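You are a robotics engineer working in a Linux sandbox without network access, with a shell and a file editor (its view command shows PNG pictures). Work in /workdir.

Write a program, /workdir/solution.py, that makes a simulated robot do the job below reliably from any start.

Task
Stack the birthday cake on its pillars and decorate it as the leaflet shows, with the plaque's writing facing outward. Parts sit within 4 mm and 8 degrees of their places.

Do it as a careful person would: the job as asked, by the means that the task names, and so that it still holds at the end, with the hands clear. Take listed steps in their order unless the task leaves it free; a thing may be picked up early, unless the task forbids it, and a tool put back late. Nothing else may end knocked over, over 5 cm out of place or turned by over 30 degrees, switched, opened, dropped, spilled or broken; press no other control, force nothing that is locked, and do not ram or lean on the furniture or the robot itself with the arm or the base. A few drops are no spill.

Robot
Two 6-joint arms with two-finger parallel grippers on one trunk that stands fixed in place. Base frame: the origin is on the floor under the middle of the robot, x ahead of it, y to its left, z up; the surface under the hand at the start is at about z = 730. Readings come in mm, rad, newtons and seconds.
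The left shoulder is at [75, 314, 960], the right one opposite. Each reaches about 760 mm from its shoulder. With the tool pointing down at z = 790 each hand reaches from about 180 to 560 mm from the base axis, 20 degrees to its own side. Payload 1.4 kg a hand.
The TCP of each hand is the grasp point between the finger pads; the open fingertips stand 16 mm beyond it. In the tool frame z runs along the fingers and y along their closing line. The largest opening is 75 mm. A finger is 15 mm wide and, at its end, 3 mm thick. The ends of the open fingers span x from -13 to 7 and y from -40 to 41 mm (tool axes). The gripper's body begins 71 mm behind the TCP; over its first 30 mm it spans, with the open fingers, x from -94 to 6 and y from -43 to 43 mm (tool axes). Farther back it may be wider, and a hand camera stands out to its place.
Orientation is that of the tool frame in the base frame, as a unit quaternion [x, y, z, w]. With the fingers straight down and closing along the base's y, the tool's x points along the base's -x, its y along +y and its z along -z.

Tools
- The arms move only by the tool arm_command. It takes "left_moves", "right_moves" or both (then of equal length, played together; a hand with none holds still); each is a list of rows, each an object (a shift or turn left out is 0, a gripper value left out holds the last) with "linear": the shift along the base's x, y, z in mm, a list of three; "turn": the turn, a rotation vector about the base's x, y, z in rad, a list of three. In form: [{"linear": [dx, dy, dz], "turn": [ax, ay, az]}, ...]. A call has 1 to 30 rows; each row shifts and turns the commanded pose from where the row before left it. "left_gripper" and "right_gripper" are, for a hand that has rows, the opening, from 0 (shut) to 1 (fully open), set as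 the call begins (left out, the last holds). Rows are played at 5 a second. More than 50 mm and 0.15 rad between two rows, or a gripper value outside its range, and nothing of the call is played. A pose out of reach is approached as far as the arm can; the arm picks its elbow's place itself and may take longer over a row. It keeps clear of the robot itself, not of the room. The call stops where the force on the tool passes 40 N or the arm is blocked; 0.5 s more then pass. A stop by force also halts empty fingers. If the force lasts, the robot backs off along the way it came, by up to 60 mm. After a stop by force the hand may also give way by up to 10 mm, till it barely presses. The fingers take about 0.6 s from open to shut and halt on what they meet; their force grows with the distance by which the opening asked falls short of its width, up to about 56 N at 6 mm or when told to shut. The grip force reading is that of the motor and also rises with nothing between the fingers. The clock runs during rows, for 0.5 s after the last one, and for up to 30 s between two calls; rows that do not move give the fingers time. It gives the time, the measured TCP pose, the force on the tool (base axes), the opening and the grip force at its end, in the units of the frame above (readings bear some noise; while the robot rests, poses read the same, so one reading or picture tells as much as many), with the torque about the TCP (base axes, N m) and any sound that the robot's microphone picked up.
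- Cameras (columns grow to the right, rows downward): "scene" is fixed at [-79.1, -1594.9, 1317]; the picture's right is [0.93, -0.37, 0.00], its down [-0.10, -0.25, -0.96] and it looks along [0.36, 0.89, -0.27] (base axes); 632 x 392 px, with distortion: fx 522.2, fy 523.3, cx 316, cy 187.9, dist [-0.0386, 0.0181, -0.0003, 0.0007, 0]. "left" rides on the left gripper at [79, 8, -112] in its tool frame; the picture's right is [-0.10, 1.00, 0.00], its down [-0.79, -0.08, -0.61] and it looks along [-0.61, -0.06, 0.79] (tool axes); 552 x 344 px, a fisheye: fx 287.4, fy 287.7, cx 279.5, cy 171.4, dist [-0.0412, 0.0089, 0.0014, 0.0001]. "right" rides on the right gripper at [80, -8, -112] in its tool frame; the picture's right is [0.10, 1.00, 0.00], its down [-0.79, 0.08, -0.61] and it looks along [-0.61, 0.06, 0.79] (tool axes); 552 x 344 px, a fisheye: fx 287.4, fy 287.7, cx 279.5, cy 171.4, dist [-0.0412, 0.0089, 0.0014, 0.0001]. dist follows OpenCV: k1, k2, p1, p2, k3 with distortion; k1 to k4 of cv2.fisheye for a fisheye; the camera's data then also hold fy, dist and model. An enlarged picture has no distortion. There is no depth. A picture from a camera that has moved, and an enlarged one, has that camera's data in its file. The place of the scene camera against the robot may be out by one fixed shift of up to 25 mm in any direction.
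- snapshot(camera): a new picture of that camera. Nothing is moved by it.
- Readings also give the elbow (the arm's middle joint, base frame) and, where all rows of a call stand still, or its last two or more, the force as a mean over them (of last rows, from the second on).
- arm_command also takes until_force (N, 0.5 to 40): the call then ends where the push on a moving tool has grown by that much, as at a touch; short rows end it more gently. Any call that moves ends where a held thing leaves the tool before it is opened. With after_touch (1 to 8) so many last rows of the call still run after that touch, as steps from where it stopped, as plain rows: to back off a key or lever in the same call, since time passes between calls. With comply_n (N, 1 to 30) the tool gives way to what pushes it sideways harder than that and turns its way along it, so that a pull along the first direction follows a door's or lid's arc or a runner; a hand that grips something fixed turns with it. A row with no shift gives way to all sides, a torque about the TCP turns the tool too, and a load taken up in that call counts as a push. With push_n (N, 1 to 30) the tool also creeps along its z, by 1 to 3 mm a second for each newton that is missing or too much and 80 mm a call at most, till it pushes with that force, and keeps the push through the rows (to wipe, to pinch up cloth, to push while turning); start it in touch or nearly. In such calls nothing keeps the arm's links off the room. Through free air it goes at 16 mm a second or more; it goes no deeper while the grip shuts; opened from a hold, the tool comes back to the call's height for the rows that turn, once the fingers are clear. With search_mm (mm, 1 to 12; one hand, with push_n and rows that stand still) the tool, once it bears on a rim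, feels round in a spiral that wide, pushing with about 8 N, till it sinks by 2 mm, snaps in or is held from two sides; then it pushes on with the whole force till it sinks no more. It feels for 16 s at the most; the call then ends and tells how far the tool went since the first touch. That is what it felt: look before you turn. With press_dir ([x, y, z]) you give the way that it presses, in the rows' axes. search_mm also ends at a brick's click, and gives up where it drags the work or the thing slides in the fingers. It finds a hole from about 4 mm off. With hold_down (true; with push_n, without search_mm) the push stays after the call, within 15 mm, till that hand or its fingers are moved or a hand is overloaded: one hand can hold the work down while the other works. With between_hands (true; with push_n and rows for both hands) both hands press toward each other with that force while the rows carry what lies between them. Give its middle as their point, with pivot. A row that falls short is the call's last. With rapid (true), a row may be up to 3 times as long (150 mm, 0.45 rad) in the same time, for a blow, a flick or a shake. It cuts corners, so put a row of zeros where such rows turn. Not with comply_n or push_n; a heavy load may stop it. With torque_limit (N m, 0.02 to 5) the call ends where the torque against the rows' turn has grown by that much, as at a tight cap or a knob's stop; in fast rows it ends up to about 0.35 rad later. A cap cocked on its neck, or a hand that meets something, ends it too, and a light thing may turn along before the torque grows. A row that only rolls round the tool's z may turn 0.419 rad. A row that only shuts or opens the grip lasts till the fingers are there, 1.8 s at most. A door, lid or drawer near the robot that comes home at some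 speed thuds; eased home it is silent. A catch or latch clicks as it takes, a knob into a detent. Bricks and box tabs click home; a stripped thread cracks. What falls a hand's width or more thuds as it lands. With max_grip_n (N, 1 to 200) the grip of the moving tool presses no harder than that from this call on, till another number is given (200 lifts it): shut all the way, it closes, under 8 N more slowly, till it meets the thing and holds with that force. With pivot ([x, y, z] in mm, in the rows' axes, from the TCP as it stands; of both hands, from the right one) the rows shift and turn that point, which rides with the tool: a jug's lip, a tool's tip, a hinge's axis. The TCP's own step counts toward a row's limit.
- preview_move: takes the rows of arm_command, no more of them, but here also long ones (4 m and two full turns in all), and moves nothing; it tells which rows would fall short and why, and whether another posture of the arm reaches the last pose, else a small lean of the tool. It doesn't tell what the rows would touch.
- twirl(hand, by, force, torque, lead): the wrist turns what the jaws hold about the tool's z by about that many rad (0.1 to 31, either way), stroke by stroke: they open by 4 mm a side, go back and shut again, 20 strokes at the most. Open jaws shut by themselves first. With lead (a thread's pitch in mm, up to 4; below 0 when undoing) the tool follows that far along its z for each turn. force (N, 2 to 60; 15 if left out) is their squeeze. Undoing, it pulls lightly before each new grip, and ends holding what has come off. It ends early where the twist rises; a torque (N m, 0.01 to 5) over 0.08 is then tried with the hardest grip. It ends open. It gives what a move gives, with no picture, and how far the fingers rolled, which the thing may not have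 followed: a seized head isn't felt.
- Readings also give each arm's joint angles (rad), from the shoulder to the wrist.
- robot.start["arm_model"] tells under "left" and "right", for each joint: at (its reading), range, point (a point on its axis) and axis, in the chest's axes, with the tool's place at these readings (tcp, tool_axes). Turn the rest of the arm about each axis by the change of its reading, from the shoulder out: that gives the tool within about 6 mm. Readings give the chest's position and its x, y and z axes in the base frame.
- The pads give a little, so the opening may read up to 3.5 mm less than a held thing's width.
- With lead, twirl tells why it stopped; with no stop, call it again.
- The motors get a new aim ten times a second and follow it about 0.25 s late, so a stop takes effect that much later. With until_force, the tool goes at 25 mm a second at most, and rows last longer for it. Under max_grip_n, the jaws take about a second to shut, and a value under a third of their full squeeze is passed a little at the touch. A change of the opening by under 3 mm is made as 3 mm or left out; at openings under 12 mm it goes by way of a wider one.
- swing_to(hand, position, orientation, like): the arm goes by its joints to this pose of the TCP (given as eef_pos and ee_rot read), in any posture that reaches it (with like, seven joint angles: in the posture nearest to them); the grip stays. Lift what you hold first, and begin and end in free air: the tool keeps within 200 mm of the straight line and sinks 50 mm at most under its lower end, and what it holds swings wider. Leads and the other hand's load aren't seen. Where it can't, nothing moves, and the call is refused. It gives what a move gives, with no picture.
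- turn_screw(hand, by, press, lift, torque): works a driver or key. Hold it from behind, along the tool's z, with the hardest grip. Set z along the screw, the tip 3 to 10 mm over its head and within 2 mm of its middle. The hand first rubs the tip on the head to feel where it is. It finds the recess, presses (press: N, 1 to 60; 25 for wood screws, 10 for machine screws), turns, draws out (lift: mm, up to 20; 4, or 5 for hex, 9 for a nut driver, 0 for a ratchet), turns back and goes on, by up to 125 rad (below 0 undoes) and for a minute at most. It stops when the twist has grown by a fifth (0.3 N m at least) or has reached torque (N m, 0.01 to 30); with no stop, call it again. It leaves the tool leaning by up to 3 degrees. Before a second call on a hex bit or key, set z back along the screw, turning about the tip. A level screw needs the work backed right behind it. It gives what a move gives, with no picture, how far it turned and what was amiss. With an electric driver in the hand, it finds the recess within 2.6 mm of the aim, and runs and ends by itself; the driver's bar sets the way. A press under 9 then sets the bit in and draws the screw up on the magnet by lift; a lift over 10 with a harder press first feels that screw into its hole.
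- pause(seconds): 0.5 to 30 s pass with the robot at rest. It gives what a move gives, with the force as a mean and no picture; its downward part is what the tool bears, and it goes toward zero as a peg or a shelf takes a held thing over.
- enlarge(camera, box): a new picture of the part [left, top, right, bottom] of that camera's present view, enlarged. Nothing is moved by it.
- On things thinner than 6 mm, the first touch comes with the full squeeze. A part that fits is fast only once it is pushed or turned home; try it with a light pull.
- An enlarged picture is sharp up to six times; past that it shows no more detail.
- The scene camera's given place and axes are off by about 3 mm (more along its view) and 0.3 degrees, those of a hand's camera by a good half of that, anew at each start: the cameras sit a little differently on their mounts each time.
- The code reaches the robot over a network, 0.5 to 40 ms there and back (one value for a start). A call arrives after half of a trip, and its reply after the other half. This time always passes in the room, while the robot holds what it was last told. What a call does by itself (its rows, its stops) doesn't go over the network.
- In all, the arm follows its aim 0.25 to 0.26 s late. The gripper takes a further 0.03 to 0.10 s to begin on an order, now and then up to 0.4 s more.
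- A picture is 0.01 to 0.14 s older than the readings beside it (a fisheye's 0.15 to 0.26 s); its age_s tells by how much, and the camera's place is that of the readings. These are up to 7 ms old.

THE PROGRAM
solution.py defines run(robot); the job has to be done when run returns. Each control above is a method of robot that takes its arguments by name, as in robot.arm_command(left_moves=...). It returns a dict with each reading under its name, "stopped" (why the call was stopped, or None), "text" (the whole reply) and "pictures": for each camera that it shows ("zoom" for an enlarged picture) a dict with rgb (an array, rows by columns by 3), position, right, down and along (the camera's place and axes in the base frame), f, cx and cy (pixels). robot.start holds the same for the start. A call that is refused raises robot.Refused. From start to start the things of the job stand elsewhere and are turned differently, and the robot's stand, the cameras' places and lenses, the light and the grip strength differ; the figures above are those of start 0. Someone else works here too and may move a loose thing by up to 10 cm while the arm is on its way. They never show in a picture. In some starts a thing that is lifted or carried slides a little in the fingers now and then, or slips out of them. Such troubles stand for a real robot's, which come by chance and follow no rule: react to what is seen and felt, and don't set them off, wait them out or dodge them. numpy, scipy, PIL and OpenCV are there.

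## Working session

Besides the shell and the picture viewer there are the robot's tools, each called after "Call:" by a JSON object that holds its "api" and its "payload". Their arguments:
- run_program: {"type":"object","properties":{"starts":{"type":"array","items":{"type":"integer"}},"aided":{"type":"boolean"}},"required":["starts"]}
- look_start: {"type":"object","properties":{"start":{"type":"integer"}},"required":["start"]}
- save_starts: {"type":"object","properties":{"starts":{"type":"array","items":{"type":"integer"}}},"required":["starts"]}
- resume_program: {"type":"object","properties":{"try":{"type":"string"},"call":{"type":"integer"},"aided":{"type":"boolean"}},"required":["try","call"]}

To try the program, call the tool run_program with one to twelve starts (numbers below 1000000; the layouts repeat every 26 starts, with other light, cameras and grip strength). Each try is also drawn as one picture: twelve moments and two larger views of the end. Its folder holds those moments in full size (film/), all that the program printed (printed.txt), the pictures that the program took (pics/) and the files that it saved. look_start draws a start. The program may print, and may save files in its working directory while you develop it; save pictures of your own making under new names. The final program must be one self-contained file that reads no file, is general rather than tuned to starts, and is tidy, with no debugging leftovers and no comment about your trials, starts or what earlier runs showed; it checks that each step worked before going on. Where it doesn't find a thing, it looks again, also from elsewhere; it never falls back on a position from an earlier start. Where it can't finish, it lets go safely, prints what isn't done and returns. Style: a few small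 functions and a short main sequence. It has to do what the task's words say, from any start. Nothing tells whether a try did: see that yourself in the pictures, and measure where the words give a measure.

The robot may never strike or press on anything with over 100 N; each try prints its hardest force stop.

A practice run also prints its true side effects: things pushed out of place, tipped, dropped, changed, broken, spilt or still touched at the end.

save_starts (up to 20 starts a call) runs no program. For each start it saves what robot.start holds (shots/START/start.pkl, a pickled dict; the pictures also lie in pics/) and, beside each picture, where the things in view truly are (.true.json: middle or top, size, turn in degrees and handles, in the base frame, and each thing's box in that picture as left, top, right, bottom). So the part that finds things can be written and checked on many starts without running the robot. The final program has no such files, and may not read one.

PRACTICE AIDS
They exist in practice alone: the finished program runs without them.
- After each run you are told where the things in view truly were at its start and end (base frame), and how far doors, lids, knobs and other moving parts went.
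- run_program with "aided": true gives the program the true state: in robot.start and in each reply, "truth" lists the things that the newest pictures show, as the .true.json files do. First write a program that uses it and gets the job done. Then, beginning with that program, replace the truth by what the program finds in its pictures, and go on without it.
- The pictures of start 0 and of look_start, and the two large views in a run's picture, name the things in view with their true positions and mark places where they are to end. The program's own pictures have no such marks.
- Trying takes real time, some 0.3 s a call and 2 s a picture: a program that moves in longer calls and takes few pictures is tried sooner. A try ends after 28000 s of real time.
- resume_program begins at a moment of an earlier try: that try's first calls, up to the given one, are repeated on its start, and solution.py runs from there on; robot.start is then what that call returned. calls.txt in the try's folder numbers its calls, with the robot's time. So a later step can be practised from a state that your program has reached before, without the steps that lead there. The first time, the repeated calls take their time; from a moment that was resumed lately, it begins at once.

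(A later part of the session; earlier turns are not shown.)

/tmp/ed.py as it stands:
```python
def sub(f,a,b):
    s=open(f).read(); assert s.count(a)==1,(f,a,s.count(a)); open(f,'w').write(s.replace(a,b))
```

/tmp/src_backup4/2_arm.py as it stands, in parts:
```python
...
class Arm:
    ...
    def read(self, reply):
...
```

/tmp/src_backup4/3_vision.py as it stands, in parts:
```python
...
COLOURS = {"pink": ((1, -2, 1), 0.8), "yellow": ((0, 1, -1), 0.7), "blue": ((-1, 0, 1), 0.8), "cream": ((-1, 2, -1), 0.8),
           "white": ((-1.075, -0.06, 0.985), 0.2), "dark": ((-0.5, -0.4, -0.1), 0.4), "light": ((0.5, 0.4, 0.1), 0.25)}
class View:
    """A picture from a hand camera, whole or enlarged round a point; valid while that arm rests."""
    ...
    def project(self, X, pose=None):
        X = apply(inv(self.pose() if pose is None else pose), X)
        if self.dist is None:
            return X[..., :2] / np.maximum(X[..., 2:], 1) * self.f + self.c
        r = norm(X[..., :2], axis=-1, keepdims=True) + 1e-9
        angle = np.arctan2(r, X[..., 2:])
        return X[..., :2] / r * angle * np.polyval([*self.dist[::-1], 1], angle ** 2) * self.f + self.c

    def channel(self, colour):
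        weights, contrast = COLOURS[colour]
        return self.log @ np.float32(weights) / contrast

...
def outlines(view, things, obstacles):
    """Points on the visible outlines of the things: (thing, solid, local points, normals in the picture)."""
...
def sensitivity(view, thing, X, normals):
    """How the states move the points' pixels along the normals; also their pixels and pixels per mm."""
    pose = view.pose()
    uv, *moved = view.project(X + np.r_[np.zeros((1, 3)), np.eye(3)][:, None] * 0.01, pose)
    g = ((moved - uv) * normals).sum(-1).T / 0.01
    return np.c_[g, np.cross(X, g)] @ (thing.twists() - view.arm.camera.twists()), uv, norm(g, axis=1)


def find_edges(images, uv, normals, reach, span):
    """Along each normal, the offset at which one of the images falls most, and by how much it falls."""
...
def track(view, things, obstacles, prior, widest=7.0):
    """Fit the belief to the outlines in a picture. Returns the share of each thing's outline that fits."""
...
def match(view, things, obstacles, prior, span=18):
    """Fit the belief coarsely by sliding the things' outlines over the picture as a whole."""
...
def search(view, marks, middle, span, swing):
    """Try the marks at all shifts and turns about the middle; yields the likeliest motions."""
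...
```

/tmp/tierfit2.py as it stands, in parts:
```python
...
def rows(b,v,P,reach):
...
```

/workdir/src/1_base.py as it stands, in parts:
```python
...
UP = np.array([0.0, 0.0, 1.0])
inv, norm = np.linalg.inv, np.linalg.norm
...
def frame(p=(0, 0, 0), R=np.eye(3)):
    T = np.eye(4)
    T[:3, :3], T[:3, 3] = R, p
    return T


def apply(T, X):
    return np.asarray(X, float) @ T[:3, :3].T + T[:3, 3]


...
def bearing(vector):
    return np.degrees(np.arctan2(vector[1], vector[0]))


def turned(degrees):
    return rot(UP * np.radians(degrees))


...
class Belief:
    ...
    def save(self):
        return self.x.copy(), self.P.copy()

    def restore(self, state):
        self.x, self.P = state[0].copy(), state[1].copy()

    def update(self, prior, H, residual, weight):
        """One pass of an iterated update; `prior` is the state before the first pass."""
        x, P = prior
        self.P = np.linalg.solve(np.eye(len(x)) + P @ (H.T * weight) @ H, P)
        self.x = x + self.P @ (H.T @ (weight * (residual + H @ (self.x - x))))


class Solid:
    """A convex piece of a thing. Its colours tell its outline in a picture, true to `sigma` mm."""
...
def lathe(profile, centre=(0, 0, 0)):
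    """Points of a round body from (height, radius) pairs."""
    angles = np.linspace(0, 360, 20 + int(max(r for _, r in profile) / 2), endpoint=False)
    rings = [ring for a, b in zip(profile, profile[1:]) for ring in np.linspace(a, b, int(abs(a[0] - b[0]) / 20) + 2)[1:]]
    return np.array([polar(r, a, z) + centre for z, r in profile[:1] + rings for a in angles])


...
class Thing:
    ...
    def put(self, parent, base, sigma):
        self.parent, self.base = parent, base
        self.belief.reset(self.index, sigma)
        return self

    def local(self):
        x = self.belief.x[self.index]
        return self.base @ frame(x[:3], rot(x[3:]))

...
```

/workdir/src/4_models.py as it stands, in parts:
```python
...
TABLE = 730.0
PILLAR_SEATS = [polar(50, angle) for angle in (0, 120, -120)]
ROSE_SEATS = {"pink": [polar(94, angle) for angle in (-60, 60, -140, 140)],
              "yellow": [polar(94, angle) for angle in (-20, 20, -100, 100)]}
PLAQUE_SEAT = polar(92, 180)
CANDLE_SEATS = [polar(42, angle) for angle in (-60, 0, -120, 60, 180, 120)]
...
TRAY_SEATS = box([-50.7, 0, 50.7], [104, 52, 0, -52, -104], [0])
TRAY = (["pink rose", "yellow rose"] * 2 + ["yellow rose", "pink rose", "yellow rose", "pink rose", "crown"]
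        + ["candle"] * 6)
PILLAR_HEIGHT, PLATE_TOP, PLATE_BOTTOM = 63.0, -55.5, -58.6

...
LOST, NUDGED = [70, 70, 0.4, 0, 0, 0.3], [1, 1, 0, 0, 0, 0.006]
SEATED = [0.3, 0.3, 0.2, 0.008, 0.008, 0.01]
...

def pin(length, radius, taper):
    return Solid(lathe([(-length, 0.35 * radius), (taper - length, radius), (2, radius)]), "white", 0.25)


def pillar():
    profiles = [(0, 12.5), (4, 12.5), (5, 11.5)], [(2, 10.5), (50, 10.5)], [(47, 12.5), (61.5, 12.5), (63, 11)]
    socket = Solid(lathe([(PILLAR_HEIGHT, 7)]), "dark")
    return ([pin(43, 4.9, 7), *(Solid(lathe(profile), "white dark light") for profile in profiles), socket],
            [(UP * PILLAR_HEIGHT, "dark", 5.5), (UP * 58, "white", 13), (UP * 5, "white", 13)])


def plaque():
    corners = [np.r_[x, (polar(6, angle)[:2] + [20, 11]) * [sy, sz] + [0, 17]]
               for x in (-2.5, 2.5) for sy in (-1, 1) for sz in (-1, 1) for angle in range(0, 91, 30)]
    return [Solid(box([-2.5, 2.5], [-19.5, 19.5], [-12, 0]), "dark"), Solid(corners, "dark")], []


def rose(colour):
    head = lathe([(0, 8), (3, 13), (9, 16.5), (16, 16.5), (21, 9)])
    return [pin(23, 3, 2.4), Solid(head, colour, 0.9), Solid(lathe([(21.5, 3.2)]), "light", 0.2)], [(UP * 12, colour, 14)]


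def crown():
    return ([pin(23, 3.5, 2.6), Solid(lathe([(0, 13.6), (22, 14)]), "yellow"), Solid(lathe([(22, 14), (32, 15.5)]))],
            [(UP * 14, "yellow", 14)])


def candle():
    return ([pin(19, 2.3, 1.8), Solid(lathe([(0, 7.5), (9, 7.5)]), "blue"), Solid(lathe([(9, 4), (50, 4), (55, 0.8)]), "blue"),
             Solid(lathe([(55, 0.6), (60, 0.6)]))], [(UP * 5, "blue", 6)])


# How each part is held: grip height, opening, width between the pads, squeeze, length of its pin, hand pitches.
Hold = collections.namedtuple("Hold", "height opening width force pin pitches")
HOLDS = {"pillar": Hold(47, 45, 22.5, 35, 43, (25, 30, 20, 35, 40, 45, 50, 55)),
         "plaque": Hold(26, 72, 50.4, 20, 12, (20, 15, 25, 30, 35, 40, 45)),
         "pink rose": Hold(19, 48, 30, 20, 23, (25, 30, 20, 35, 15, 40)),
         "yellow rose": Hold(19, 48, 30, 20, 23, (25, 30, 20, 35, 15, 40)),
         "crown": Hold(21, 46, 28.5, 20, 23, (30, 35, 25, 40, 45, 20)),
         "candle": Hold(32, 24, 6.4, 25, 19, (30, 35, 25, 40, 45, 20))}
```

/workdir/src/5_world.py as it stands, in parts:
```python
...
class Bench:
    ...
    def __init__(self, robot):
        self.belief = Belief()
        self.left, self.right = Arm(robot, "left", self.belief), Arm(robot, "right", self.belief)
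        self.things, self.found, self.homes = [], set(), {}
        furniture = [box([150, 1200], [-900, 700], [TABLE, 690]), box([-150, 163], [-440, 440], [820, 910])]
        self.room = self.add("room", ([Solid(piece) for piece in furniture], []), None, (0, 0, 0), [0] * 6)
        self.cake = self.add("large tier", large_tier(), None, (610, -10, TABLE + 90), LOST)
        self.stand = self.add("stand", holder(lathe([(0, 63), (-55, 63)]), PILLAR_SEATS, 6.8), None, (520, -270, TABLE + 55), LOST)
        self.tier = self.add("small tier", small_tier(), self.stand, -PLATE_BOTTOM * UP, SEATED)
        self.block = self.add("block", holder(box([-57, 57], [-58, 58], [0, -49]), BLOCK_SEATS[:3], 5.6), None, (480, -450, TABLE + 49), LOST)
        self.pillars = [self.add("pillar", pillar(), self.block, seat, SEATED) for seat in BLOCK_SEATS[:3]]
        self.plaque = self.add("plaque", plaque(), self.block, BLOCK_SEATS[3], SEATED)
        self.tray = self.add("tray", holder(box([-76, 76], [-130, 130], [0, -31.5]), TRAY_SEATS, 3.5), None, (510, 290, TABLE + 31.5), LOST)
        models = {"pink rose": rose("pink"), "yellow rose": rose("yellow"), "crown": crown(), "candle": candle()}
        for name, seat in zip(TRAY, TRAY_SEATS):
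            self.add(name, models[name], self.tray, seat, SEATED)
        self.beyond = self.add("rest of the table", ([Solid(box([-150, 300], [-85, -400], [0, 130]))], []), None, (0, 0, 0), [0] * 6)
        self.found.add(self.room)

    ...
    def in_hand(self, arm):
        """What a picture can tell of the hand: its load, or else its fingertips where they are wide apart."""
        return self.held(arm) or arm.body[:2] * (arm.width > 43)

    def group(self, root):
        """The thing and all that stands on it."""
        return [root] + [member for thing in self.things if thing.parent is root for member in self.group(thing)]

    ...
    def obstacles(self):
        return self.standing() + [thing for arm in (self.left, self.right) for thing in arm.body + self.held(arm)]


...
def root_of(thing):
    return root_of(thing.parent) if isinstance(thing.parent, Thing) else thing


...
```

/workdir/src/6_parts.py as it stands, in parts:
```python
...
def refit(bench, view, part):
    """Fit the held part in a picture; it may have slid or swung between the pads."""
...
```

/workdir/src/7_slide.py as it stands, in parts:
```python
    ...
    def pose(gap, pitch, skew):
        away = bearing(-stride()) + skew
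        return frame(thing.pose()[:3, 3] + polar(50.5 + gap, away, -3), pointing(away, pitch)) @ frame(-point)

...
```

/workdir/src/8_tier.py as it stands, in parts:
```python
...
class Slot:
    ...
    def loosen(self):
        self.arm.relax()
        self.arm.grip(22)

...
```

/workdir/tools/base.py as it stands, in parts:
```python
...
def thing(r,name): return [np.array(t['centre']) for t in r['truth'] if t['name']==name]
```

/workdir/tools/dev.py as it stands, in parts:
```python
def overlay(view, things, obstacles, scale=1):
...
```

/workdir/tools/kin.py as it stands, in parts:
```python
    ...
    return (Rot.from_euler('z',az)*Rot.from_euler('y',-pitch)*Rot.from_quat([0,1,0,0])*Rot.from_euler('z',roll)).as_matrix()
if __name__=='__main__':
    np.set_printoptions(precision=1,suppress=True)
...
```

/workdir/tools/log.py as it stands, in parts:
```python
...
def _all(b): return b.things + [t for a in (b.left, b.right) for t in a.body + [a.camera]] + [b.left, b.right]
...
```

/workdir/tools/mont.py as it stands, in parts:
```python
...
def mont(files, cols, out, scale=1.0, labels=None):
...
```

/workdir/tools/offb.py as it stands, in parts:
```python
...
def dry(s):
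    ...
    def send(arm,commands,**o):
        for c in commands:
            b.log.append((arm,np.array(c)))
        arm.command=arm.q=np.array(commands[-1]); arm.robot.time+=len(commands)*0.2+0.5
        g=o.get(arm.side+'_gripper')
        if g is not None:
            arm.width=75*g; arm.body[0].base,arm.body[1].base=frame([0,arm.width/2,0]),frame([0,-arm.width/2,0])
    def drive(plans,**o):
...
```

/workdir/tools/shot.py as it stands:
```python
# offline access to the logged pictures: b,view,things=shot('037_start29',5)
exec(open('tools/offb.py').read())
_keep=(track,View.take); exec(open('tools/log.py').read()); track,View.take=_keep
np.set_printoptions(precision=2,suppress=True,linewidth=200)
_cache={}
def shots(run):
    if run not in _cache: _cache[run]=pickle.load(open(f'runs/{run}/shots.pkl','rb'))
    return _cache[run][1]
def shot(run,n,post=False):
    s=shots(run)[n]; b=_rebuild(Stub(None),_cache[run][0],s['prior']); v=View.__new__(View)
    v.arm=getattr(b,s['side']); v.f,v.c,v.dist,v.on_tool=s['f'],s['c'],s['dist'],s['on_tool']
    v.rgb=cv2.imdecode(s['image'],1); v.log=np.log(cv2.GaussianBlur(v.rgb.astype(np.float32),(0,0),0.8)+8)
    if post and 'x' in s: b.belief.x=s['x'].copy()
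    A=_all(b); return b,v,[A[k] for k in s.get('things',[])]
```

View /tmp/m.png

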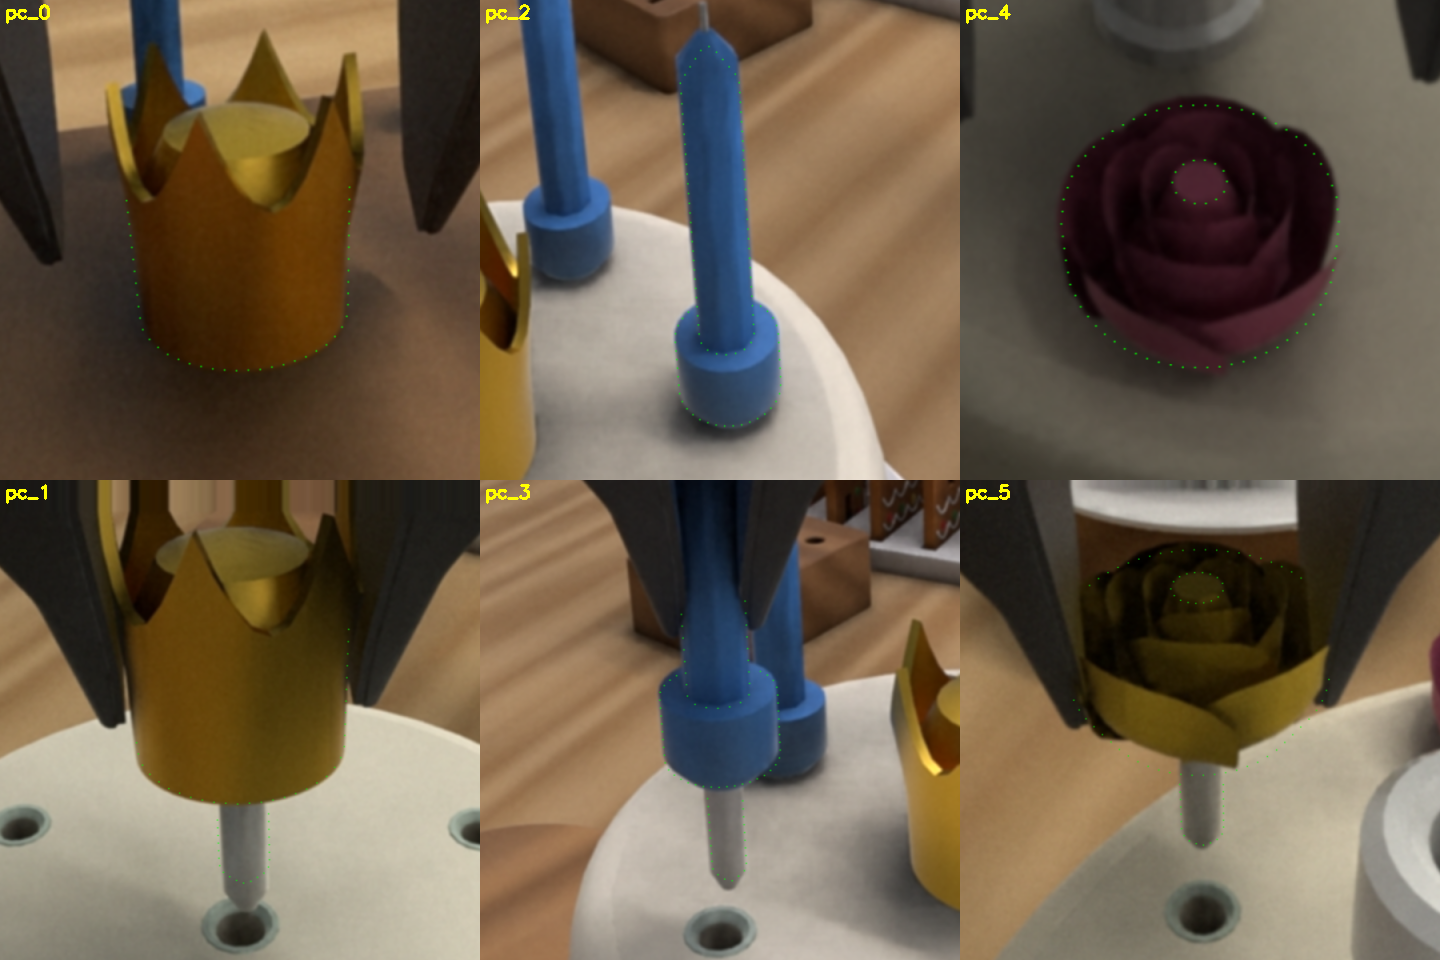

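```bash
cd /workdir; cat > tools/calib.py <<'EOF'
# fits lathe profiles of the parts to logged pictures
import sys
exec(open('tools/shot.py').read())
PRO={ # name: [(profile, colours, sigma, fixed z flags)]
 'candle':[([(-19,0.8),(-17.2,2.3),(2,2.3)],'white',0.25,[0,2]),([(2.2,7.5),(11.2,7.5)],'blue',0.3,[]),([(11.2,4),(52,4),(56.5,0.8)],'blue',0.3,[])],
 'crown':[([(-24,1.1),(-21.4,3.2),(2,3.2)],'white',0.25,[0,2]),([(1,13.6),(10,13.8),(18,14.3)],'yellow',0.3,[1,2]),([(24,9)],'light yellow',0.3,[])],
 'rose':[([(-24,1.05),(-21.6,3),(2,3)],'white',0.25,[0,2]),([(0,8),(3,13),(9,16.5),(16,16.5),(21,9)],'COL',0.9,[0,1,2]),([(21,3.2)],'light',0.2,[])],
 'pillar':[([(-43,1.7),(-36,4.9),(2,4.9)],'white',0.25,[2]),([(0,12.5),(4,12.5),(5,11.5)],'white dark light',0.3,[]),([(2,10.5),(50,10.5)],'white dark light',0.3,[0,1]),([(47,12.5),(61.5,12.5),(63,11)],'white dark light',0.3,[]),([(63,7)],'dark',0.3,[])]}
name=sys.argv[1]; runs=sys.argv[2:]; pro=[(np.array(p,float),c,s,f) for p,c,s,f in PRO[name]]
starts=np.cumsum([0]+[2*len(p[0]) for p in pro]); N=starts[-1]
cases=[]
for run in runs:
    S=shots(run); b,_,_=shot(run,0); A=_all(b); ids=[k for k,t in enumerate(A[:-2]) if t.name.endswith(name)]
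    for n,s in enumerate(S):
        if s['dist'] is None and any(s.get('fits',{}).get(k,0)>0.55 for k in ids) and np.mean(list(s['fits'].values()))>0.6:
            par=[s['prior']['things'][k][0] for k in ids if s['fits'].get(k,0)>0.55]
            kind='held' if any(p>=len(A)-2 for p in par) else 'on' if any(p in (1,3) for p in par) else 'home'
            cases.append((kind,run,n))
rng=np.random.default_rng(0); pick=[]
for kind,m in (('on',36),('held',14),('home',10)):
    c=[x for x in cases if x[0]==kind]; pick+=[c[k] for k in rng.permutation(len(c))[:m]]
print(collections.Counter(k for k,_,_ in pick))
data=[]
for kind,run,n in pick:
    b,v,th=shot(run,n,True); th=[t for t in th if t.name!='hand']
    for t in b.things:
        if t.name.endswith(name):
            if isinstance(t.parent,Arm): t.put(t.parent,t.local(),[3,1,3,0.03,0.1,0.02])
            else: t.put(t.parent,t.base,[0.25,0.25,0.05,0.015,0.015,0.0])
    b.belief.loosen(v.arm.drift,[0.004]*6)
    data.append((kind,b,v,th,b.belief.save()))
for it in range(4):
    I=np.zeros((N,N)); g=np.zeros(N); fs=collections.defaultdict(list)
    for kind,b,v,th,prior in data:
        own={}
        for t in b.things:
            if t.name.endswith(name):
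                t.solids=[Solid(lathe([tuple(x) for x in p]),c.replace('COL',t.name.split()[0]),s) for p,c,s,_ in pro]+([Solid(lathe([(18,14.3),(31,15.5)]))] if name=='crown' and 0 else [])
                own.update({id(s):k for k,s in enumerate(t.solids)})
        b.belief.restore(prior); f=track(v,th,b.obstacles(),prior); fs[kind]+=[x for t,x in f.items() if t.name.endswith(name)]
        images={c:v.channel(c) for c in COLOURS}; rows=[]
        for t,s,p,n in outlines(v,th,b.obstacles()):
            if t.name in HOLDS and id(s) not in own: continue
            H,uv,scale=sensitivity(v,t,apply(t.pose(),p),n); sig=np.hypot(s.sigma*scale,0.3); reach=3*sig+1+(id(s) in own)*scale*[2,1,0.5,0][it]
            off,fall=find_edges([images[c] for c in s.colours],uv,n,reach,np.maximum(1.2,reach/12))
            w=np.clip(4*fall-0.5,0,1)/(1+(2.5*off/reach)**2)**2/sig**2*min(1,8/len(uv)); G=np.zeros((len(uv),N))
            if id(s) in own:
                k=own[id(s)]; P=pro[k][0]; zr=np.c_[p[:,2],norm(p[:,:2],axis=1)]; er=np.c_[p[:,:2],0*p[:,0]]/zr[:,1:]
                d=lambda D:((v.project(apply(t.pose(),p+0.01*D))-uv)*n).sum(1)/0.01
                gz,gr=d(UP),d(er)
                for i in range(len(p)):
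                    if len(P)==1: wt=[1]
                    else:
                        e=np.diff(P,axis=0); u=np.clip(((zr[i]-P[:-1])*e).sum(1)/(e*e).sum(1),0,1); j=norm(P[:-1]+u[:,None]*e-zr[i],axis=1).argmin(); wt=np.zeros(len(P)); wt[j],wt[j+1]=1-u[j],u[j]
                    G[i,starts[k]:starts[k+1]]=np.outer(wt,[gz[i],gr[i]]).ravel()
            ok=w>1e-6; rows.append((H[ok],G[ok],off[ok],w[ok]))
        H,G,r,w=(np.concatenate(c) for c in zip(*rows)); r=r+H@(b.belief.x-prior[0])
        Si=inv(H@prior[1]@H.T+np.diag(1/w)); I+=G.T@Si@G; g+=G.T@Si@r
    reg=np.full(N,1/0.7**2)
    for k,(P,_,_,fx) in enumerate(pro):
        for j in fx: reg[starts[k]+2*j]=1e9
    C=inv(I+np.diag(reg)); dx=C@g
    for k,(P,*_) in enumerate(pro): P+=dx[starts[k]:starts[k+1]].reshape(-1,2)
    print(it,{k:np.mean(x).round(2) for k,x in fs.items()},[p[0].round(2).tolist() for p in pro])
print('sd',np.sqrt(np.diag(C)))
EOF
R="044_start57 044_start70 044_start8 044_start76 043_start55 043_start63 043_start72"
(python3 tools/calib.py candle $R > /tmp/c1.txt 2>&1; python3 tools/calib.py rose $R >> /tmp/c1.txt 2>&1) & (python3 tools/calib.py crown $R > /tmp/c2.txt 2>&1; python3 tools/calib.py pillar $R >> /tmp/c2.txt 2>&1); wait; cat /tmp/c1.txt /tmp/c2.txt | sed 's/np.float64//g'
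```

```text
Still running in the background as job /tmp/bash_jobs.1000/c5b77e2e4b34 (pid 8521).
```

```bash
cat /tmp/bash_jobs.1000/c5b77e2e4b34/stdout; nproc; echo $OMP_NUM_THREADS
```

```text
Counter({'on': 36, 'held': 14, 'home': 10})
0 {'on': (0.75), 'held': (0.79), 'home': (0.8)} [[[-19.0, 0.48], [-16.32, 2.26], [2.0, 2.65]], [[1.97, 6.98], [11.79, 7.33]], [[11.26, 3.94], [52.88, 3.96], [57.95, 2.72]]]
1 {'on': (0.83), 'held': (0.84), 'home': (0.86)} [[[-19.0, 0.21], [-15.73, 2.3], [2.0, 2.66]], [[1.94, 6.9], [11.89, 7.34]], [[11.47, 3.86], [53.84, 3.99], [58.07, 2.8]]]
2 {'on': (0.85), 'held': (0.85), 'home': (0.87)} [[[-19.0, -0.03], [-15.25, 2.33], [2.0, 2.61]], [[1.94, 6.89], [11.9, 7.34]], [[11.62, 3.85], [54.48, 3.99], [58.16, 2.72]]]
3 {'on': (0.85), 'held': (0.85), 'home': (0.86)} [[[-19.0, -0.33], [-14.99, 2.32], [2.0, 2.6]], [[1.95, 6.89], [11.91, 7.33]], [[11.62, 3.85], [54.88, 3.99], [58.26, 2.59]]]
sd [0.   0.28 0.37 0.07 0.   0.12 0.07 0.04 0.07 0.03 0.18 0.03 0.25 0.03 0.13 0.12]
Counter({'on': 36, 'held': 14, 'home': 10})
0 {'on': (0.97), 'held': (0.89), 'home': (0.98)} [[[-24.0, 1.3], [-21.26, 2.97], [2.0, 3.02]], [[0.0, 6.87], [3.0, 12.61], [9.0, 16.14], [16.26, 16.27], [20.32, 9.29]], [[20.78, 3.25]]]
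1 {'on': (0.97), 'held': (0.88), 'home': (0.99)} [[[-24.0, 1.24], [-20.93, 2.98], [2.0, 3.04]], [[0.0, 6.33], [3.0, 12.48], [9.0, 16.03], [16.34, 16.22], [20.09, 9.32]], [[20.75, 3.25]]]
2 {'on': (0.97), 'held': (0.9), 'home': (0.99)} [[[-24.0, 1.15], [-20.71, 2.99], [2.0, 3.03]], [[0.0, 6.13], [3.0, 12.4], [9.0, 15.99], [16.37, 16.22], [19.98, 9.36]], [[20.76, 3.23]]]
3 {'on': (0.97), 'held': (0.89), 'home': (0.99)} [[[-24.0, 1.03], [-20.62, 3.02], [2.0, 3.02]], [[0.0, 6.05], [3.0, 12.36], [9.0, 15.97], [16.41, 16.22], [19.95, 9.35]], [[20.77, 3.22]]]
sd [0.   0.37 0.47 0.1  0.   0.23 0.   0.55 0.   0.13 0.   0.09 0.14 0.1  0.29 0.6  0.08 0.01]
Counter({'on': 36, 'held': 14, 'home': 10})
0 {'on': (0.44), 'held': (0.55), 'home': (0.45)} [[[-24.0, 1.97], [-21.44, 3.42], [2.0, 3.05]], [[0.42, 13.17], [10.0, 13.02], [18.0, 14.48]], [[25.35, 9.02]]]
1 {'on': (0.69), 'held': (0.56), 'home': (0.68)} [[[-24.0, 2.05], [-21.35, 3.4], [2.0, 3.09]], [[0.1, 12.92], [10.0, 12.33], [18.0, 14.51]], [[25.88, 9.08]]]
2 {'on': (0.72), 'held': (0.58), 'home': (0.7)} [[[-24.0, 2.01], [-21.3, 3.36], [2.0, 3.12]], [[-0.03, 12.82], [10.0, 11.76], [18.0, 14.46]], [[26.0, 9.1]]]
3 {'on': (0.73), 'held': (0.58), 'home': (0.71)} [[[-24.0, 1.89], [-21.4, 3.36], [2.0, 3.17]], [[-0.07, 12.77], [10.0, 11.31], [18.0, 14.41]], [[26.03, 9.11]]]
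sd [0.   0.29 0.37 0.07 0.   0.16 0.1  0.07 0.   0.11 0.   0.08 0.06 0.03]
Counter({'on': 36, 'held': 14, 'home': 10})
0 {'on': (0.79), 'held': (0.72), 'home': (0.85)} [[[-42.79, 1.75], [-36.36, 4.89], [2.0, 4.79]], [[-0.16, 12.33], [3.81, 13.09], [5.06, 11.49]], [[2.0, 10.55], [50.0, 10.36]], [[46.77, 12.48], [60.9, 12.5], [62.22, 11.31]], [[61.47, 6.65]]]
1 {'on': (0.89), 'held': (0.76), 'home': (0.96)} [[[-42.64, 1.82], [-36.83, 4.71], [2.0, 4.85]], [[-0.21, 12.32], [3.94, 13.09], [5.17, 11.84]], [[2.0, 10.46], [50.0, 10.41]], [[46.76, 12.48], [60.6, 12.52], [62.16, 11.14]], [[60.88, 6.51]]]
2 {'on': (0.89), 'held': (0.77), 'home': (0.97)} [[[-42.65, 2.07], [-37.21, 4.58], [2.0, 4.93]], [[-0.2, 12.46], [3.99, 13.08], [5.02, 12.04]], [[2.0, 10.41], [50.0, 10.45]], [[46.82, 12.48], [60.5, 12.53], [62.19, 11.0]], [[60.65, 6.57]]]
3 {'on': (0.89), 'held': (0.77), 'home': (0.97)} [[[-42.62, 2.21], [-37.39, 4.56], [2.0, 4.93]], [[-0.05, 12.65], [4.1, 13.06], [4.81, 12.19]], [[2.0, 10.4], [50.0, 10.46]], [[46.92, 12.48], [60.54, 12.52], [62.27, 10.91]], [[60.59, 6.63]]]
sd [0.55 0.41 0.6  0.15 0.   0.17 0.1  0.06 0.13 0.03 0.54 0.53 0.   0.03 0.   0.04 0.1  0.05 0.14 0.05 0.12 0.16 0.13 0.04]
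2
```

```bash
cd /workdir; export OMP_NUM_THREADS=1 OPENBLAS_NUM_THREADS=1; cat > /tmp/e3.py <<'EOF'
exec(open('/tmp/ed.py').read())
s=open('src/4_models.py').read(); a=s.index('def pin('); b=s.index('def plaque(')
s=s[:a]+'''def pin(length, radius, taper):
    """A pin, and once more its tip, so that this counts for more."""
    tip = [(-length, 0.3 * radius), (taper - length, radius)]
    return [Solid(lathe(tip + [(top, radius)]), "white", 0.25) for top in (2, taper - length + 1)]


def pillar():
    profiles = [(0, 12.7), (4.1, 13), (4.8, 12.2)], [(2, 10.45), (50, 10.45)], [(47, 12.5), (60.5, 12.5), (PILLAR_HEIGHT, 11)]
    return ([*pin(42.7, 4.8, 6), *(Solid(lathe(profile), "white dark light") for profile in profiles), Solid(lathe([(60.6, 6.6)]), "dark")],
            [(UP * PILLAR_HEIGHT, "dark", 5.5), (UP * 58, "white", 13), (UP * 5, "white", 13)])


'''+s[b:]
a=s.index('def rose('); b=s.index('# How each part is held')
s=s[:a]+'''def rose(colour):
    head = lathe([(0, 6), (3, 12.4), (9, 16), (16.4, 16.2), (20, 9.3)])
    return [*pin(23.7, 3, 3.2), Solid(head, colour, 0.9), Solid(lathe([(20.8, 3.2)]), "light", 0.2)], [(UP * 12, colour, 14)]


def crown():
    body = [Solid(lathe([(0, 12.9), (16, 14.2)]), "yellow"), Solid(lathe([(16, 14.2), (31, 15.5)]))]
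    return [*pin(24, 3.2, 3.2), *body], [(UP * 14, "yellow", 14)]


def candle():
    profiles = [(2, 6.9), (12, 7.35)], [(11.6, 3.9), (55, 4), (58.5, 2)]
    return [*pin(19, 2.4, 3), *(Solid(lathe(profile), "blue") for profile in profiles), Solid(lathe([(58, 0.6), (60, 0.6)]))], [(UP * 7, "blue", 6)]


'''+s[b:]
open('src/4_models.py','w').write(s)
sub('src/4_models.py','PILLAR_HEIGHT, PLATE_TOP, PLATE_BOTTOM = 63.0,','PILLAR_HEIGHT, PLATE_TOP, PLATE_BOTTOM = 62.2,')
sub('src/4_models.py','22.5, 35, 43,','22.5, 35, 42.7,')
sub('src/4_models.py','"pink rose": Hold(19, 48, 30, 20, 23,','"pink rose": Hold(19, 48, 30, 20, 23.7,')
sub('src/4_models.py','"yellow rose": Hold(19, 48, 30, 20, 23,','"yellow rose": Hold(19, 48, 30, 20, 23.7,')
sub('src/4_models.py','28.5, 20, 23,','28.5, 20, 24,')
sub('src/5_world.py','[0, -31.5]), TRAY_SEATS, 3.5), None, (510, 290, TABLE + 31.5)','[0, -32]), TRAY_SEATS, 3.5), None, (510, 290, TABLE + 32)')
EOF
python3 /tmp/e3.py
cat > /tmp/v4.py <<'EOF'
exec(open('tools/shot.py').read())
files=[]
def crop(run,n,name,half=32,z=0):
    b,v,th=shot(run,n,True); t=[t for t in th if t.name==name][-1]
    if isinstance(t.parent,Arm): t.put(t.parent,t.local(),[3,1,3,0.03,0.1,0.02])
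    else: t.put(t.parent,t.base,[0.25,0.25,0.05,0.015,0.015,0.0]); b.belief.loosen(v.arm.drift,[0.004]*6)
    f=track(v,th,b.obstacles(),b.belief.save()); print(name,f[t],b.belief.x[t.index]*[1,1,1,57,57,57])
    c=v.project(apply(t.pose(),UP*z)); s=int(half*v.f[0]/norm(t.pose()[:3,3]-v.pose()[:3,3])); k=600/(2*s)
    im=overlay(v,[t],b.obstacles(),k); im=cv2.getRectSubPix(im,(600,600),tuple(map(float,(c+0.5)*k)))
    files.append(f'/tmp/pc_{len(files)}.png'); cv2.imwrite(files[-1],im[::-1,::-1])
crop('044_start8',162,'crown',z=12,half=26); crop('044_start8',165,'crown',z=3)
crop('044_start70',201,'candle',z=28,half=36); crop('044_start70',206,'candle',z=2,half=25)
crop('044_start57',8,'pillar',z=20,half=45); crop('044_start76',85,'yellow rose',z=0)
import subprocess; subprocess.run(['python3','tools/mont.py','/tmp/m.png','3','0.8']+files[0::2]+files[1::2])
EOF
python3 /tmp/v4.py
```

```text
crown 1.0 [0.23 0.01 0.01 0.11 0.55 0.  ]
crown 0.7536231884057971 [-1.8   0.05 -0.41 -0.52  5.41  0.04]
candle 0.8018867924528302 [ 0.07 -0.04  0.    0.11  0.13  0.  ]
candle 0.7474747474747475 [-0.12  0.17 -1.98 -0.01 -2.28 -0.02]
pillar 0.3142857142857143 [-5.86 -0.63  1.3  -1.07 11.37  0.07]
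yellow rose 0.8 [ 1.38  0.03 -0.36  0.96  0.64  0.01]
```

View /tmp/m.png

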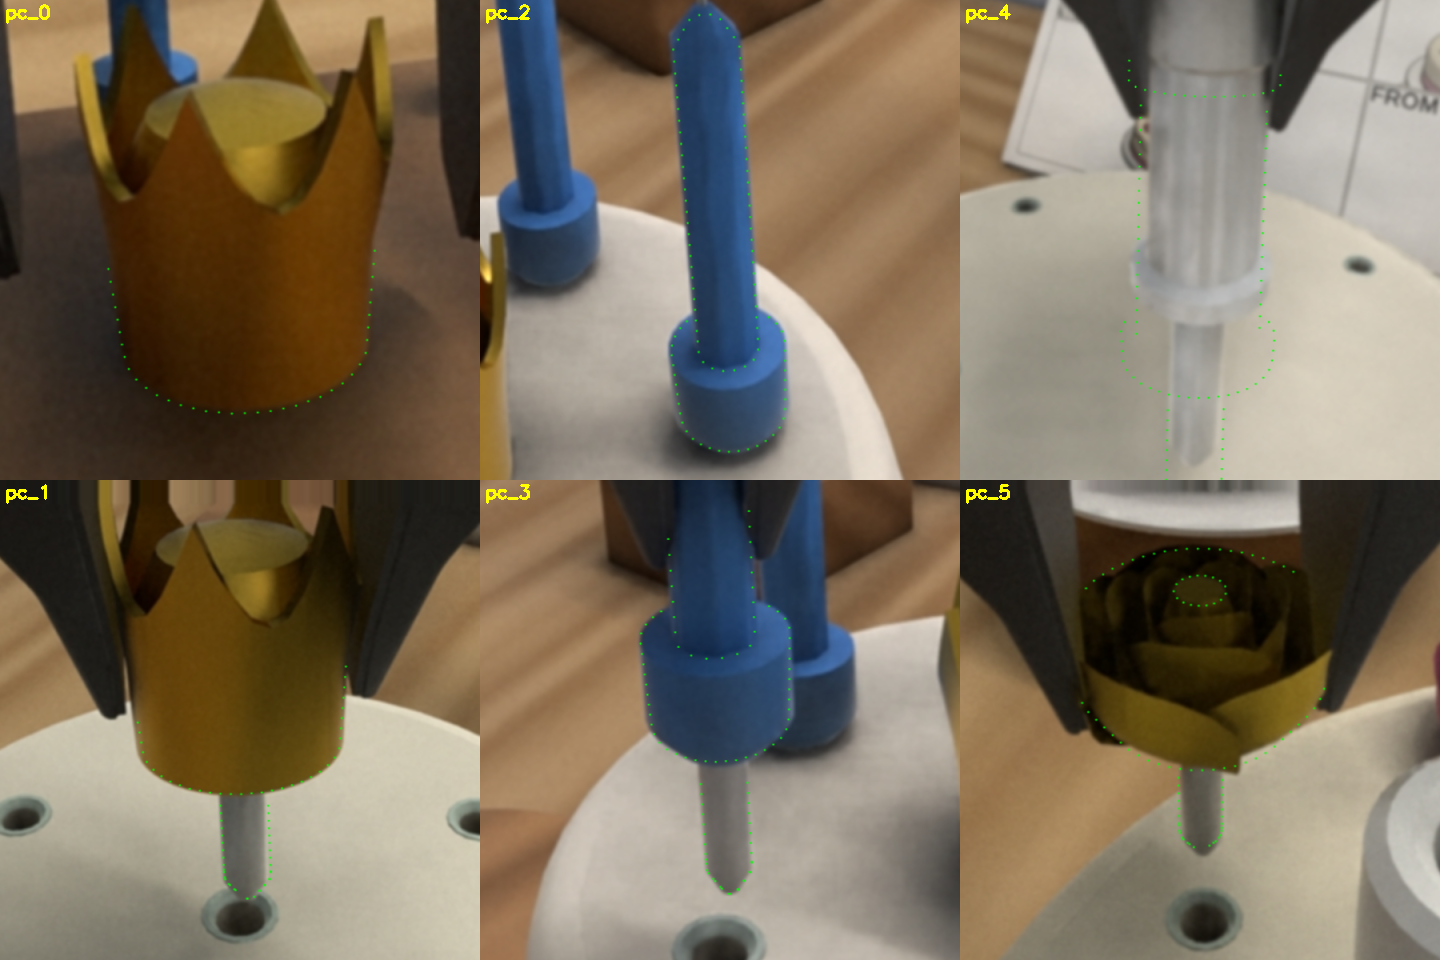

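```bash
cd /workdir; export OMP_NUM_THREADS=1 OPENBLAS_NUM_THREADS=1; cat > /tmp/e4.py <<'EOF'
exec(open('/tmp/ed.py').read())
sub('src/1_base.py','''    def local(self):
''','''    def loosen(self, sigma, about=(0, 0, 0)):
        """Allow for a shift, and for a turn about that point of the thing."""
        spread = np.block([[np.eye(3), np.cross(about, np.eye(3)).T], [np.zeros((3, 3)), np.eye(3)]]) * sigma
        self.belief.P[np.ix_(self.index, self.index)] += spread @ spread.T

    def local(self):
''')
sub('src/4_models.py','*pin(24, 3.2, 3.2)','*pin(24, 3.05, 3.2)')
EOF
python3 /tmp/e4.py
cat > tools/replay.py <<'EOF'
# replays the pictures of each first insertion attempt with the present models and given priors
import sys,re
exec(open('tools/shot.py').read())
def cases(run):
    S=shots(run); txt=open(f'runs/{run}/printed.txt').read(); b,_,_=shot(run,0); A=_all(b); out=[]
    for blk in txt.split('STEP ')[1:]:
        m=re.search(r'\[(\d+)\]\[(\d+)\] fit \S+\[(\d+)\] fit \S+  grasp err[^\n]*\n\[(\d+)\][^\n]*refit.*? in \[[^\n]*?\[(\d+)\] fits[^\n]*?seen (\[.*?\])',blk,re.S)
        if not m or 'drawing' in blk[:20] or 'TROUBLE' in m[0] or 'drag' in m[0]: continue
        n0,n3,n9=int(m[1]),int(m[4]),int(m[5]); z=float(m[6][1:-1].split()[2])
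        part=[k for k,(p,_) in enumerate(S[n3]['prior']['things']) if p is not None and p>=len(A)-2 and k<len(b.things)][0]
        out.append((run,n0,n3,n9,part,z<-5))
    return out
def replay(run,n0,n3,n9,k,inside,G,H,T,root_sigma=0.4):
    b,v,_=shot(run,n0); A=_all(b); part=A[k]; arm=v.arm; hold=HOLDS[part.name]; about=UP*hold.height; res=[]
    root_of(part).loosen([1,1,0.5,0,0,0.005]); part.put(part.parent,part.base,SEATED); b.cake.loosen([1,1,0.3,0,0,0.005])
    for n in range(n0,n9+1):
        b2,w,_=shot(run,n); w.arm=arm; a2=getattr(b2,arm.side)
        if n==n3:
            on_tool=inv(arm.pose())@part.pose(); old=_all(b2)[k].base
            on_tool=on_tool@frame(R=turned(bearing((inv(on_tool)@old)[:3,0]))); on_tool[1,3]-=apply(on_tool,about)[1]
            part.put(arm,on_tool,[0]*6); part.loosen(G,about)
        keep=np.exp(-np.abs(a2.q-arm.q)/0.2)*(0.0 if n==n3 else 1); b.belief.loosen(arm.drift,arm.DRIFT*np.sqrt(1-keep**2),keep); b.belief.loosen(arm.drift,[0.0008]*6)
        arm.q,arm.width=a2.q,a2.width; arm.body[0].base,arm.body[1].base=a2.body[0].base,a2.body[1].base
        root=root_of(part) if n<n3 else b.cake; group=b.group(root)
        if n in (n0,n3):
            root.loosen(NUDGED); p=b.belief.save(); match(w,group,b.obstacles(),p); track(w,group,b.obstacles(),p)
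            if n==n3: track(w,[part],b.obstacles(),b.belief.save())
            continue
        if n>n3: root.loosen([root_sigma,root_sigma,0,0,0,0]); part.loosen(H,about)
        if n==n9:
            sup=b.tier if b.tier.parent is b.cake else b.cake
            seats=CANDLE_SEATS+[np.zeros(3)] if sup is b.tier else PILLAR_SEATS+ROSE_SEATS['pink']+ROSE_SEATS['yellow']+[PLAQUE_SEAT]
            def miss():
                tip=apply(part.pose(),-UP*hold.pin); d=tip-apply(sup.pose(),seats); d=d[norm(d,axis=1).argmin()]
                R=turned(bearing(part.pose()[:3,0])); ax=part.pose()[:3,2]
                return R.T@(d-ax*d[2]/ax[2]*0.5*inside+UP*d[2]*0.5*inside)
            res.append(miss()); b.belief.loosen(arm.drift,arm.DRIFT/2); part.loosen(T,about)
        f=track(w,group+b.in_hand(arm),b.obstacles(),b.belief.save())
    return part.name.split()[-1],inside,res[0],miss(),f.get(part,0)
if __name__=='__main__':
    runs=sys.argv[2:]; C=sum((cases(r) for r in runs),[]); print(len(C))
    for G,H,T,rs in eval(sys.argv[1]):
        out=[replay(*c,G,H,T,rs) for c in C]; print(G,H,T,rs)
        for name in ('pillar','rose','plaque','crown','candle'):
            e=np.array([o[3][:2] for o in out if o[0]==name and o[1]]).reshape(-1,2)
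            print('  ',name,len(e),'mean',e.mean(0),'sd',e.std(0),'max',np.abs(e).max(0) if len(e) else '','fit',np.min([o[4] for o in out if o[0]==name]).round(2),'| stuck',[o[3].round(1).tolist() for o in out if o[0]==name and not o[1]])
EOF
R="044_start57 044_start70 044_start8 044_start76"
time (python3 tools/replay.py "[([.5,.3,.5,.02,.05,.02],[.1,.1,.1,.004,.008,.004],[.2,.2,.3,.02,.04,.01],0.4)]" $R > /tmp/r1.txt 2>&1 & python3 tools/replay.py "[([1.5,.3,1.5,.02,.05,.02],[.3,.1,.3,.004,.008,.004],[.5,.2,.7,.02,.04,.01],0.4)]" $R > /tmp/r2.txt 2>&1; wait); cat /tmp/r1.txt /tmp/r2.txt | grep -v Warn | cut -c1-330
```

```text
Still running in the background as job /tmp/bash_jobs.1000/a92c8baf2700 (pid 8774).
```

```bash
cat /tmp/bash_jobs.1000/a92c8baf2700/stdout /tmp/bash_jobs.1000/a92c8baf2700/stderr; uptime; ps aux --sort=-%cpu | head -5 | cut -c1-200
```

```text
75
[0.5, 0.3, 0.5, 0.02, 0.05, 0.02] [0.1, 0.1, 0.1, 0.004, 0.008, 0.004] [0.2, 0.2, 0.3, 0.02, 0.04, 0.01] 0.4
   pillar 12 mean [2.8 0.6] sd [7.41 0.79] max [16.57  1.63] fit 0.28 | stuck []
   rose 31 mean [ 1.56 -0.29] sd [3.01 0.72] max [7.91 1.8 ] fit 0.2 | stuck []
   plaque 3 mean [ 0.66 -1.06] sd [3.09 0.61] max [5.01 1.92] fit 0.48 | stuck [[2.4, 0.3, -7.4]]
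   crown 2 mean [ 4.26 -0.61] sd [0.95 0.61] max [5.22 1.23] fit 0.3 | stuck [[0.1, -1.0, -6.3], [-11.3, 0.5, -8.3]]
   candle 16 mean [ 4.52 -0.52] sd [3.2  0.33] max [9.32 1.23] fit 0.21 | stuck [[11.1, -2.4, -3.7], [16.6, -0.9, -3.5], [7.3, -0.3, -2.1], [5.8, -0.2, -6.0], [14.7, -1.0, -3.4], [11.6, -0.9, -2.8], [13.6, -0.6, -3.8], [11.1, 0.2, -3.5]]
75
[1.5, 0.3, 1.5, 0.02, 0.05, 0.02] [0.3, 0.1, 0.3, 0.004, 0.008, 0.004] [0.5, 0.2, 0.7, 0.02, 0.04, 0.01] 0.4
   pillar 12 mean [3.38 0.53] sd [5.23 0.55] max [16.69  1.87] fit 0.35 | stuck []
   rose 31 mean [ 1.17 -0.18] sd [2.83 0.76] max [7.81 1.87] fit 0.17 | stuck []
   plaque 3 mean [-0.1 -1.1] sd [1.15 0.77] max [1.51 2.16] fit 0.44 | stuck [[2.0, 0.4, -6.6]]
   crown 2 mean [ 2.56 -0.52] sd [0.5 0.5] max [3.07 1.02] fit 0.62 | stuck [[-4.8, -0.5, -3.1], [-14.5, 0.8, -3.4]]
   candle 16 mean [ 0.21 -0.25] sd [1.12 0.25] max [3.39 0.68] fit 0.36 | stuck [[5.6, -2.1, -2.1], [8.0, -0.3, -1.4], [4.5, -0.3, -0.2], [-1.9, 0.2, -3.7], [10.0, -0.8, -2.0], [6.4, -0.8, -0.5], [5.7, -0.1, -1.1], [4.0, 0.4, -1.1]]

real	10m44.234s
user	18m36.639s
sys	0m7.924s
 16:24:10 up  8:31,  0 users,  load average: 1.65, 1.98, 2.22
USER       PID %CPU %MEM    VSZ   RSS TTY      STAT START   TIME COMMAND
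root      7956  0.8  0.0      0     0 ?        I    14:26   0:58 [kdamond.0]
root         1  0.4  0.3  68640 14268 ?        S<Ll 07:53   2:31 /process_api --firecracker-init --addr 0.0.0.0:2024 --max-ws-buffer-size 32768 --block-local-connections --log-vsock-port 5002 --contro
root      8275  0.0  0.0      0     0 ?        I    15:28   0:00 [kworker/1:2-virtio_vsock]
```

```bash
cd /workdir; export OMP_NUM_THREADS=1 OPENBLAS_NUM_THREADS=1; python3 - <<'EOF'
exec(open('/tmp/ed.py').read())
f='tools/replay.py'
sub(f,"    b,v,_=shot(run,n0); A=_all(b);","    bo,vo,_=shot(run,n0+2,True); old=shots(run)[n3]['prior']['things'][k][1]; rel=inv(vo.arm.pose())@_all(bo)[k].pose(); spin=frame(R=turned(bearing((inv(rel)@old)[:3,0]))); D=old@inv(rel@spin)\n    b,v,_=shot(run,n0+1); A=_all(b);")
sub(f,"for n in range(n0,n9+1):\n        b2,w,_=shot(run,n); w.arm=arm; a2=getattr(b2,arm.side)","""for n in range(n0+1,n9+1):
        s=shots(run)[n]; w=View.__new__(View); w.f,w.c,w.dist,w.on_tool=s['f'],s['c'],s['dist'],s['on_tool']; w.arm=arm
        w.log=np.log(cv2.GaussianBlur(cv2.imdecode(s['image'],1).astype(np.float32),(0,0),0.8)+8); import types; a2=types.SimpleNamespace(**s['prior']['arms'][arm.side=='right'])""")
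sub(f,"""on_tool=inv(arm.pose())@part.pose(); old=_all(b2)[k].base
            on_tool=on_tool@frame(R=turned(bearing((inv(on_tool)@old)[:3,0]))); on_tool""","""on_tool=D@inv(arm.pose())@part.pose()@spin; on_tool""")
sub(f,"a2.body[0].base,a2.body[1].base","frame([0,arm.width/2,0]),frame([0,-arm.width/2,0])")
sub(f,"part.put(part.parent,part.base,SEATED); ","[t.put(t.parent,t.base,SEATED) for t in b.things if t.name in HOLDS]; ")
EOF
cat > /tmp/prof.py <<'EOF'
import sys; sys.argv=['x']; __name__='x'
exec(open('tools/replay.py').read())
C=cases('044_start70'); import cProfile,pstats
cProfile.run("[print(replay(*c,[.5,.3,.5,.02,.05,.02],[.1,.1,.1,.004,.008,.004],[.2,.2,.3,.02,.04,.01])) for c in C[4:6]+C[-4:-2]]",'/tmp/p.out'); pstats.Stats('/tmp/p.out').sort_stats('cumtime').print_stats(22)
EOF
python3 /tmp/prof.py | cut -c1-150 | grep -v "^$" | head -40
```

```text
('rose', True, array([ -0.15,   1.17, -12.9 ]), array([ -1.81,  -0.29, -14.81]), np.float64(0.8888888888888888))
('rose', True, array([-1.26,  0.  , -9.53]), array([ -0.24,   2.05, -10.73]), np.float64(0.918918918918919))
('candle', True, array([ -0.93,  -0.33, -16.66]), array([ -1.09,  -0.22, -16.84]), np.float64(0.7166666666666667))
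('candle', False, array([ 3.83, -1.19, -6.74]), array([ 5.05, -2.15, -1.03]), np.float64(0.6947368421052632))
Fri Dec 25 16:25:01 2026    /tmp/p.out
         4592490 function calls (4568217 primitive calls) in 25.566 seconds
   Ordered by: cumulative time
   List reduced from 339 to 22 due to restriction <22>
   ncalls  tottime  percall  cumtime  percall filename:lineno(function)
        1    0.000    0.000   25.566   25.566 {built-in method builtins.exec}
        1    0.009    0.009   25.566   25.566 <string>:1(<module>)
        4    0.075    0.019   25.553    6.388 <string>:13(replay)
       24    0.639    0.027   19.766    0.824 <string>:580(track)
      100    0.631    0.006   10.504    0.105 <string>:532(outlines)
      100    0.543    0.005    7.051    0.071 <string>:517(hidden)
     2005    0.212    0.000    6.084    0.003 <string>:559(sensitivity)
45499/27899    0.167    0.000    4.816    0.000 <string>:198(pose)
5522/4010    0.252    0.000    4.138    0.001 <string>:201(twists)
    10220    1.808    0.000    3.367    0.000 <string>:259(chain)
        8    0.020    0.002    2.789    0.349 <string>:9(shot)
     7808    0.038    0.000    2.664    0.000 <string>:278(pose)
        8    0.004    0.000    2.631    0.329 <string>:17(_rebuild)
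        8    0.001    0.000    2.624    0.328 <string>:27(_bench_init)
        8    0.002    0.000    2.623    0.328 <string>:782(__init__)
     7824    0.041    0.000    2.594    0.000 <string>:268(fk)
        4    0.484    0.121    2.502    0.625 <string>:602(match)
    51021    0.491    0.000    2.179    0.000 <string>:194(local)
   112353    0.200    0.000    2.163    0.000 <string>:38(rot)
   112353    1.866    0.000    1.866    0.000 {Rodrigues}
```

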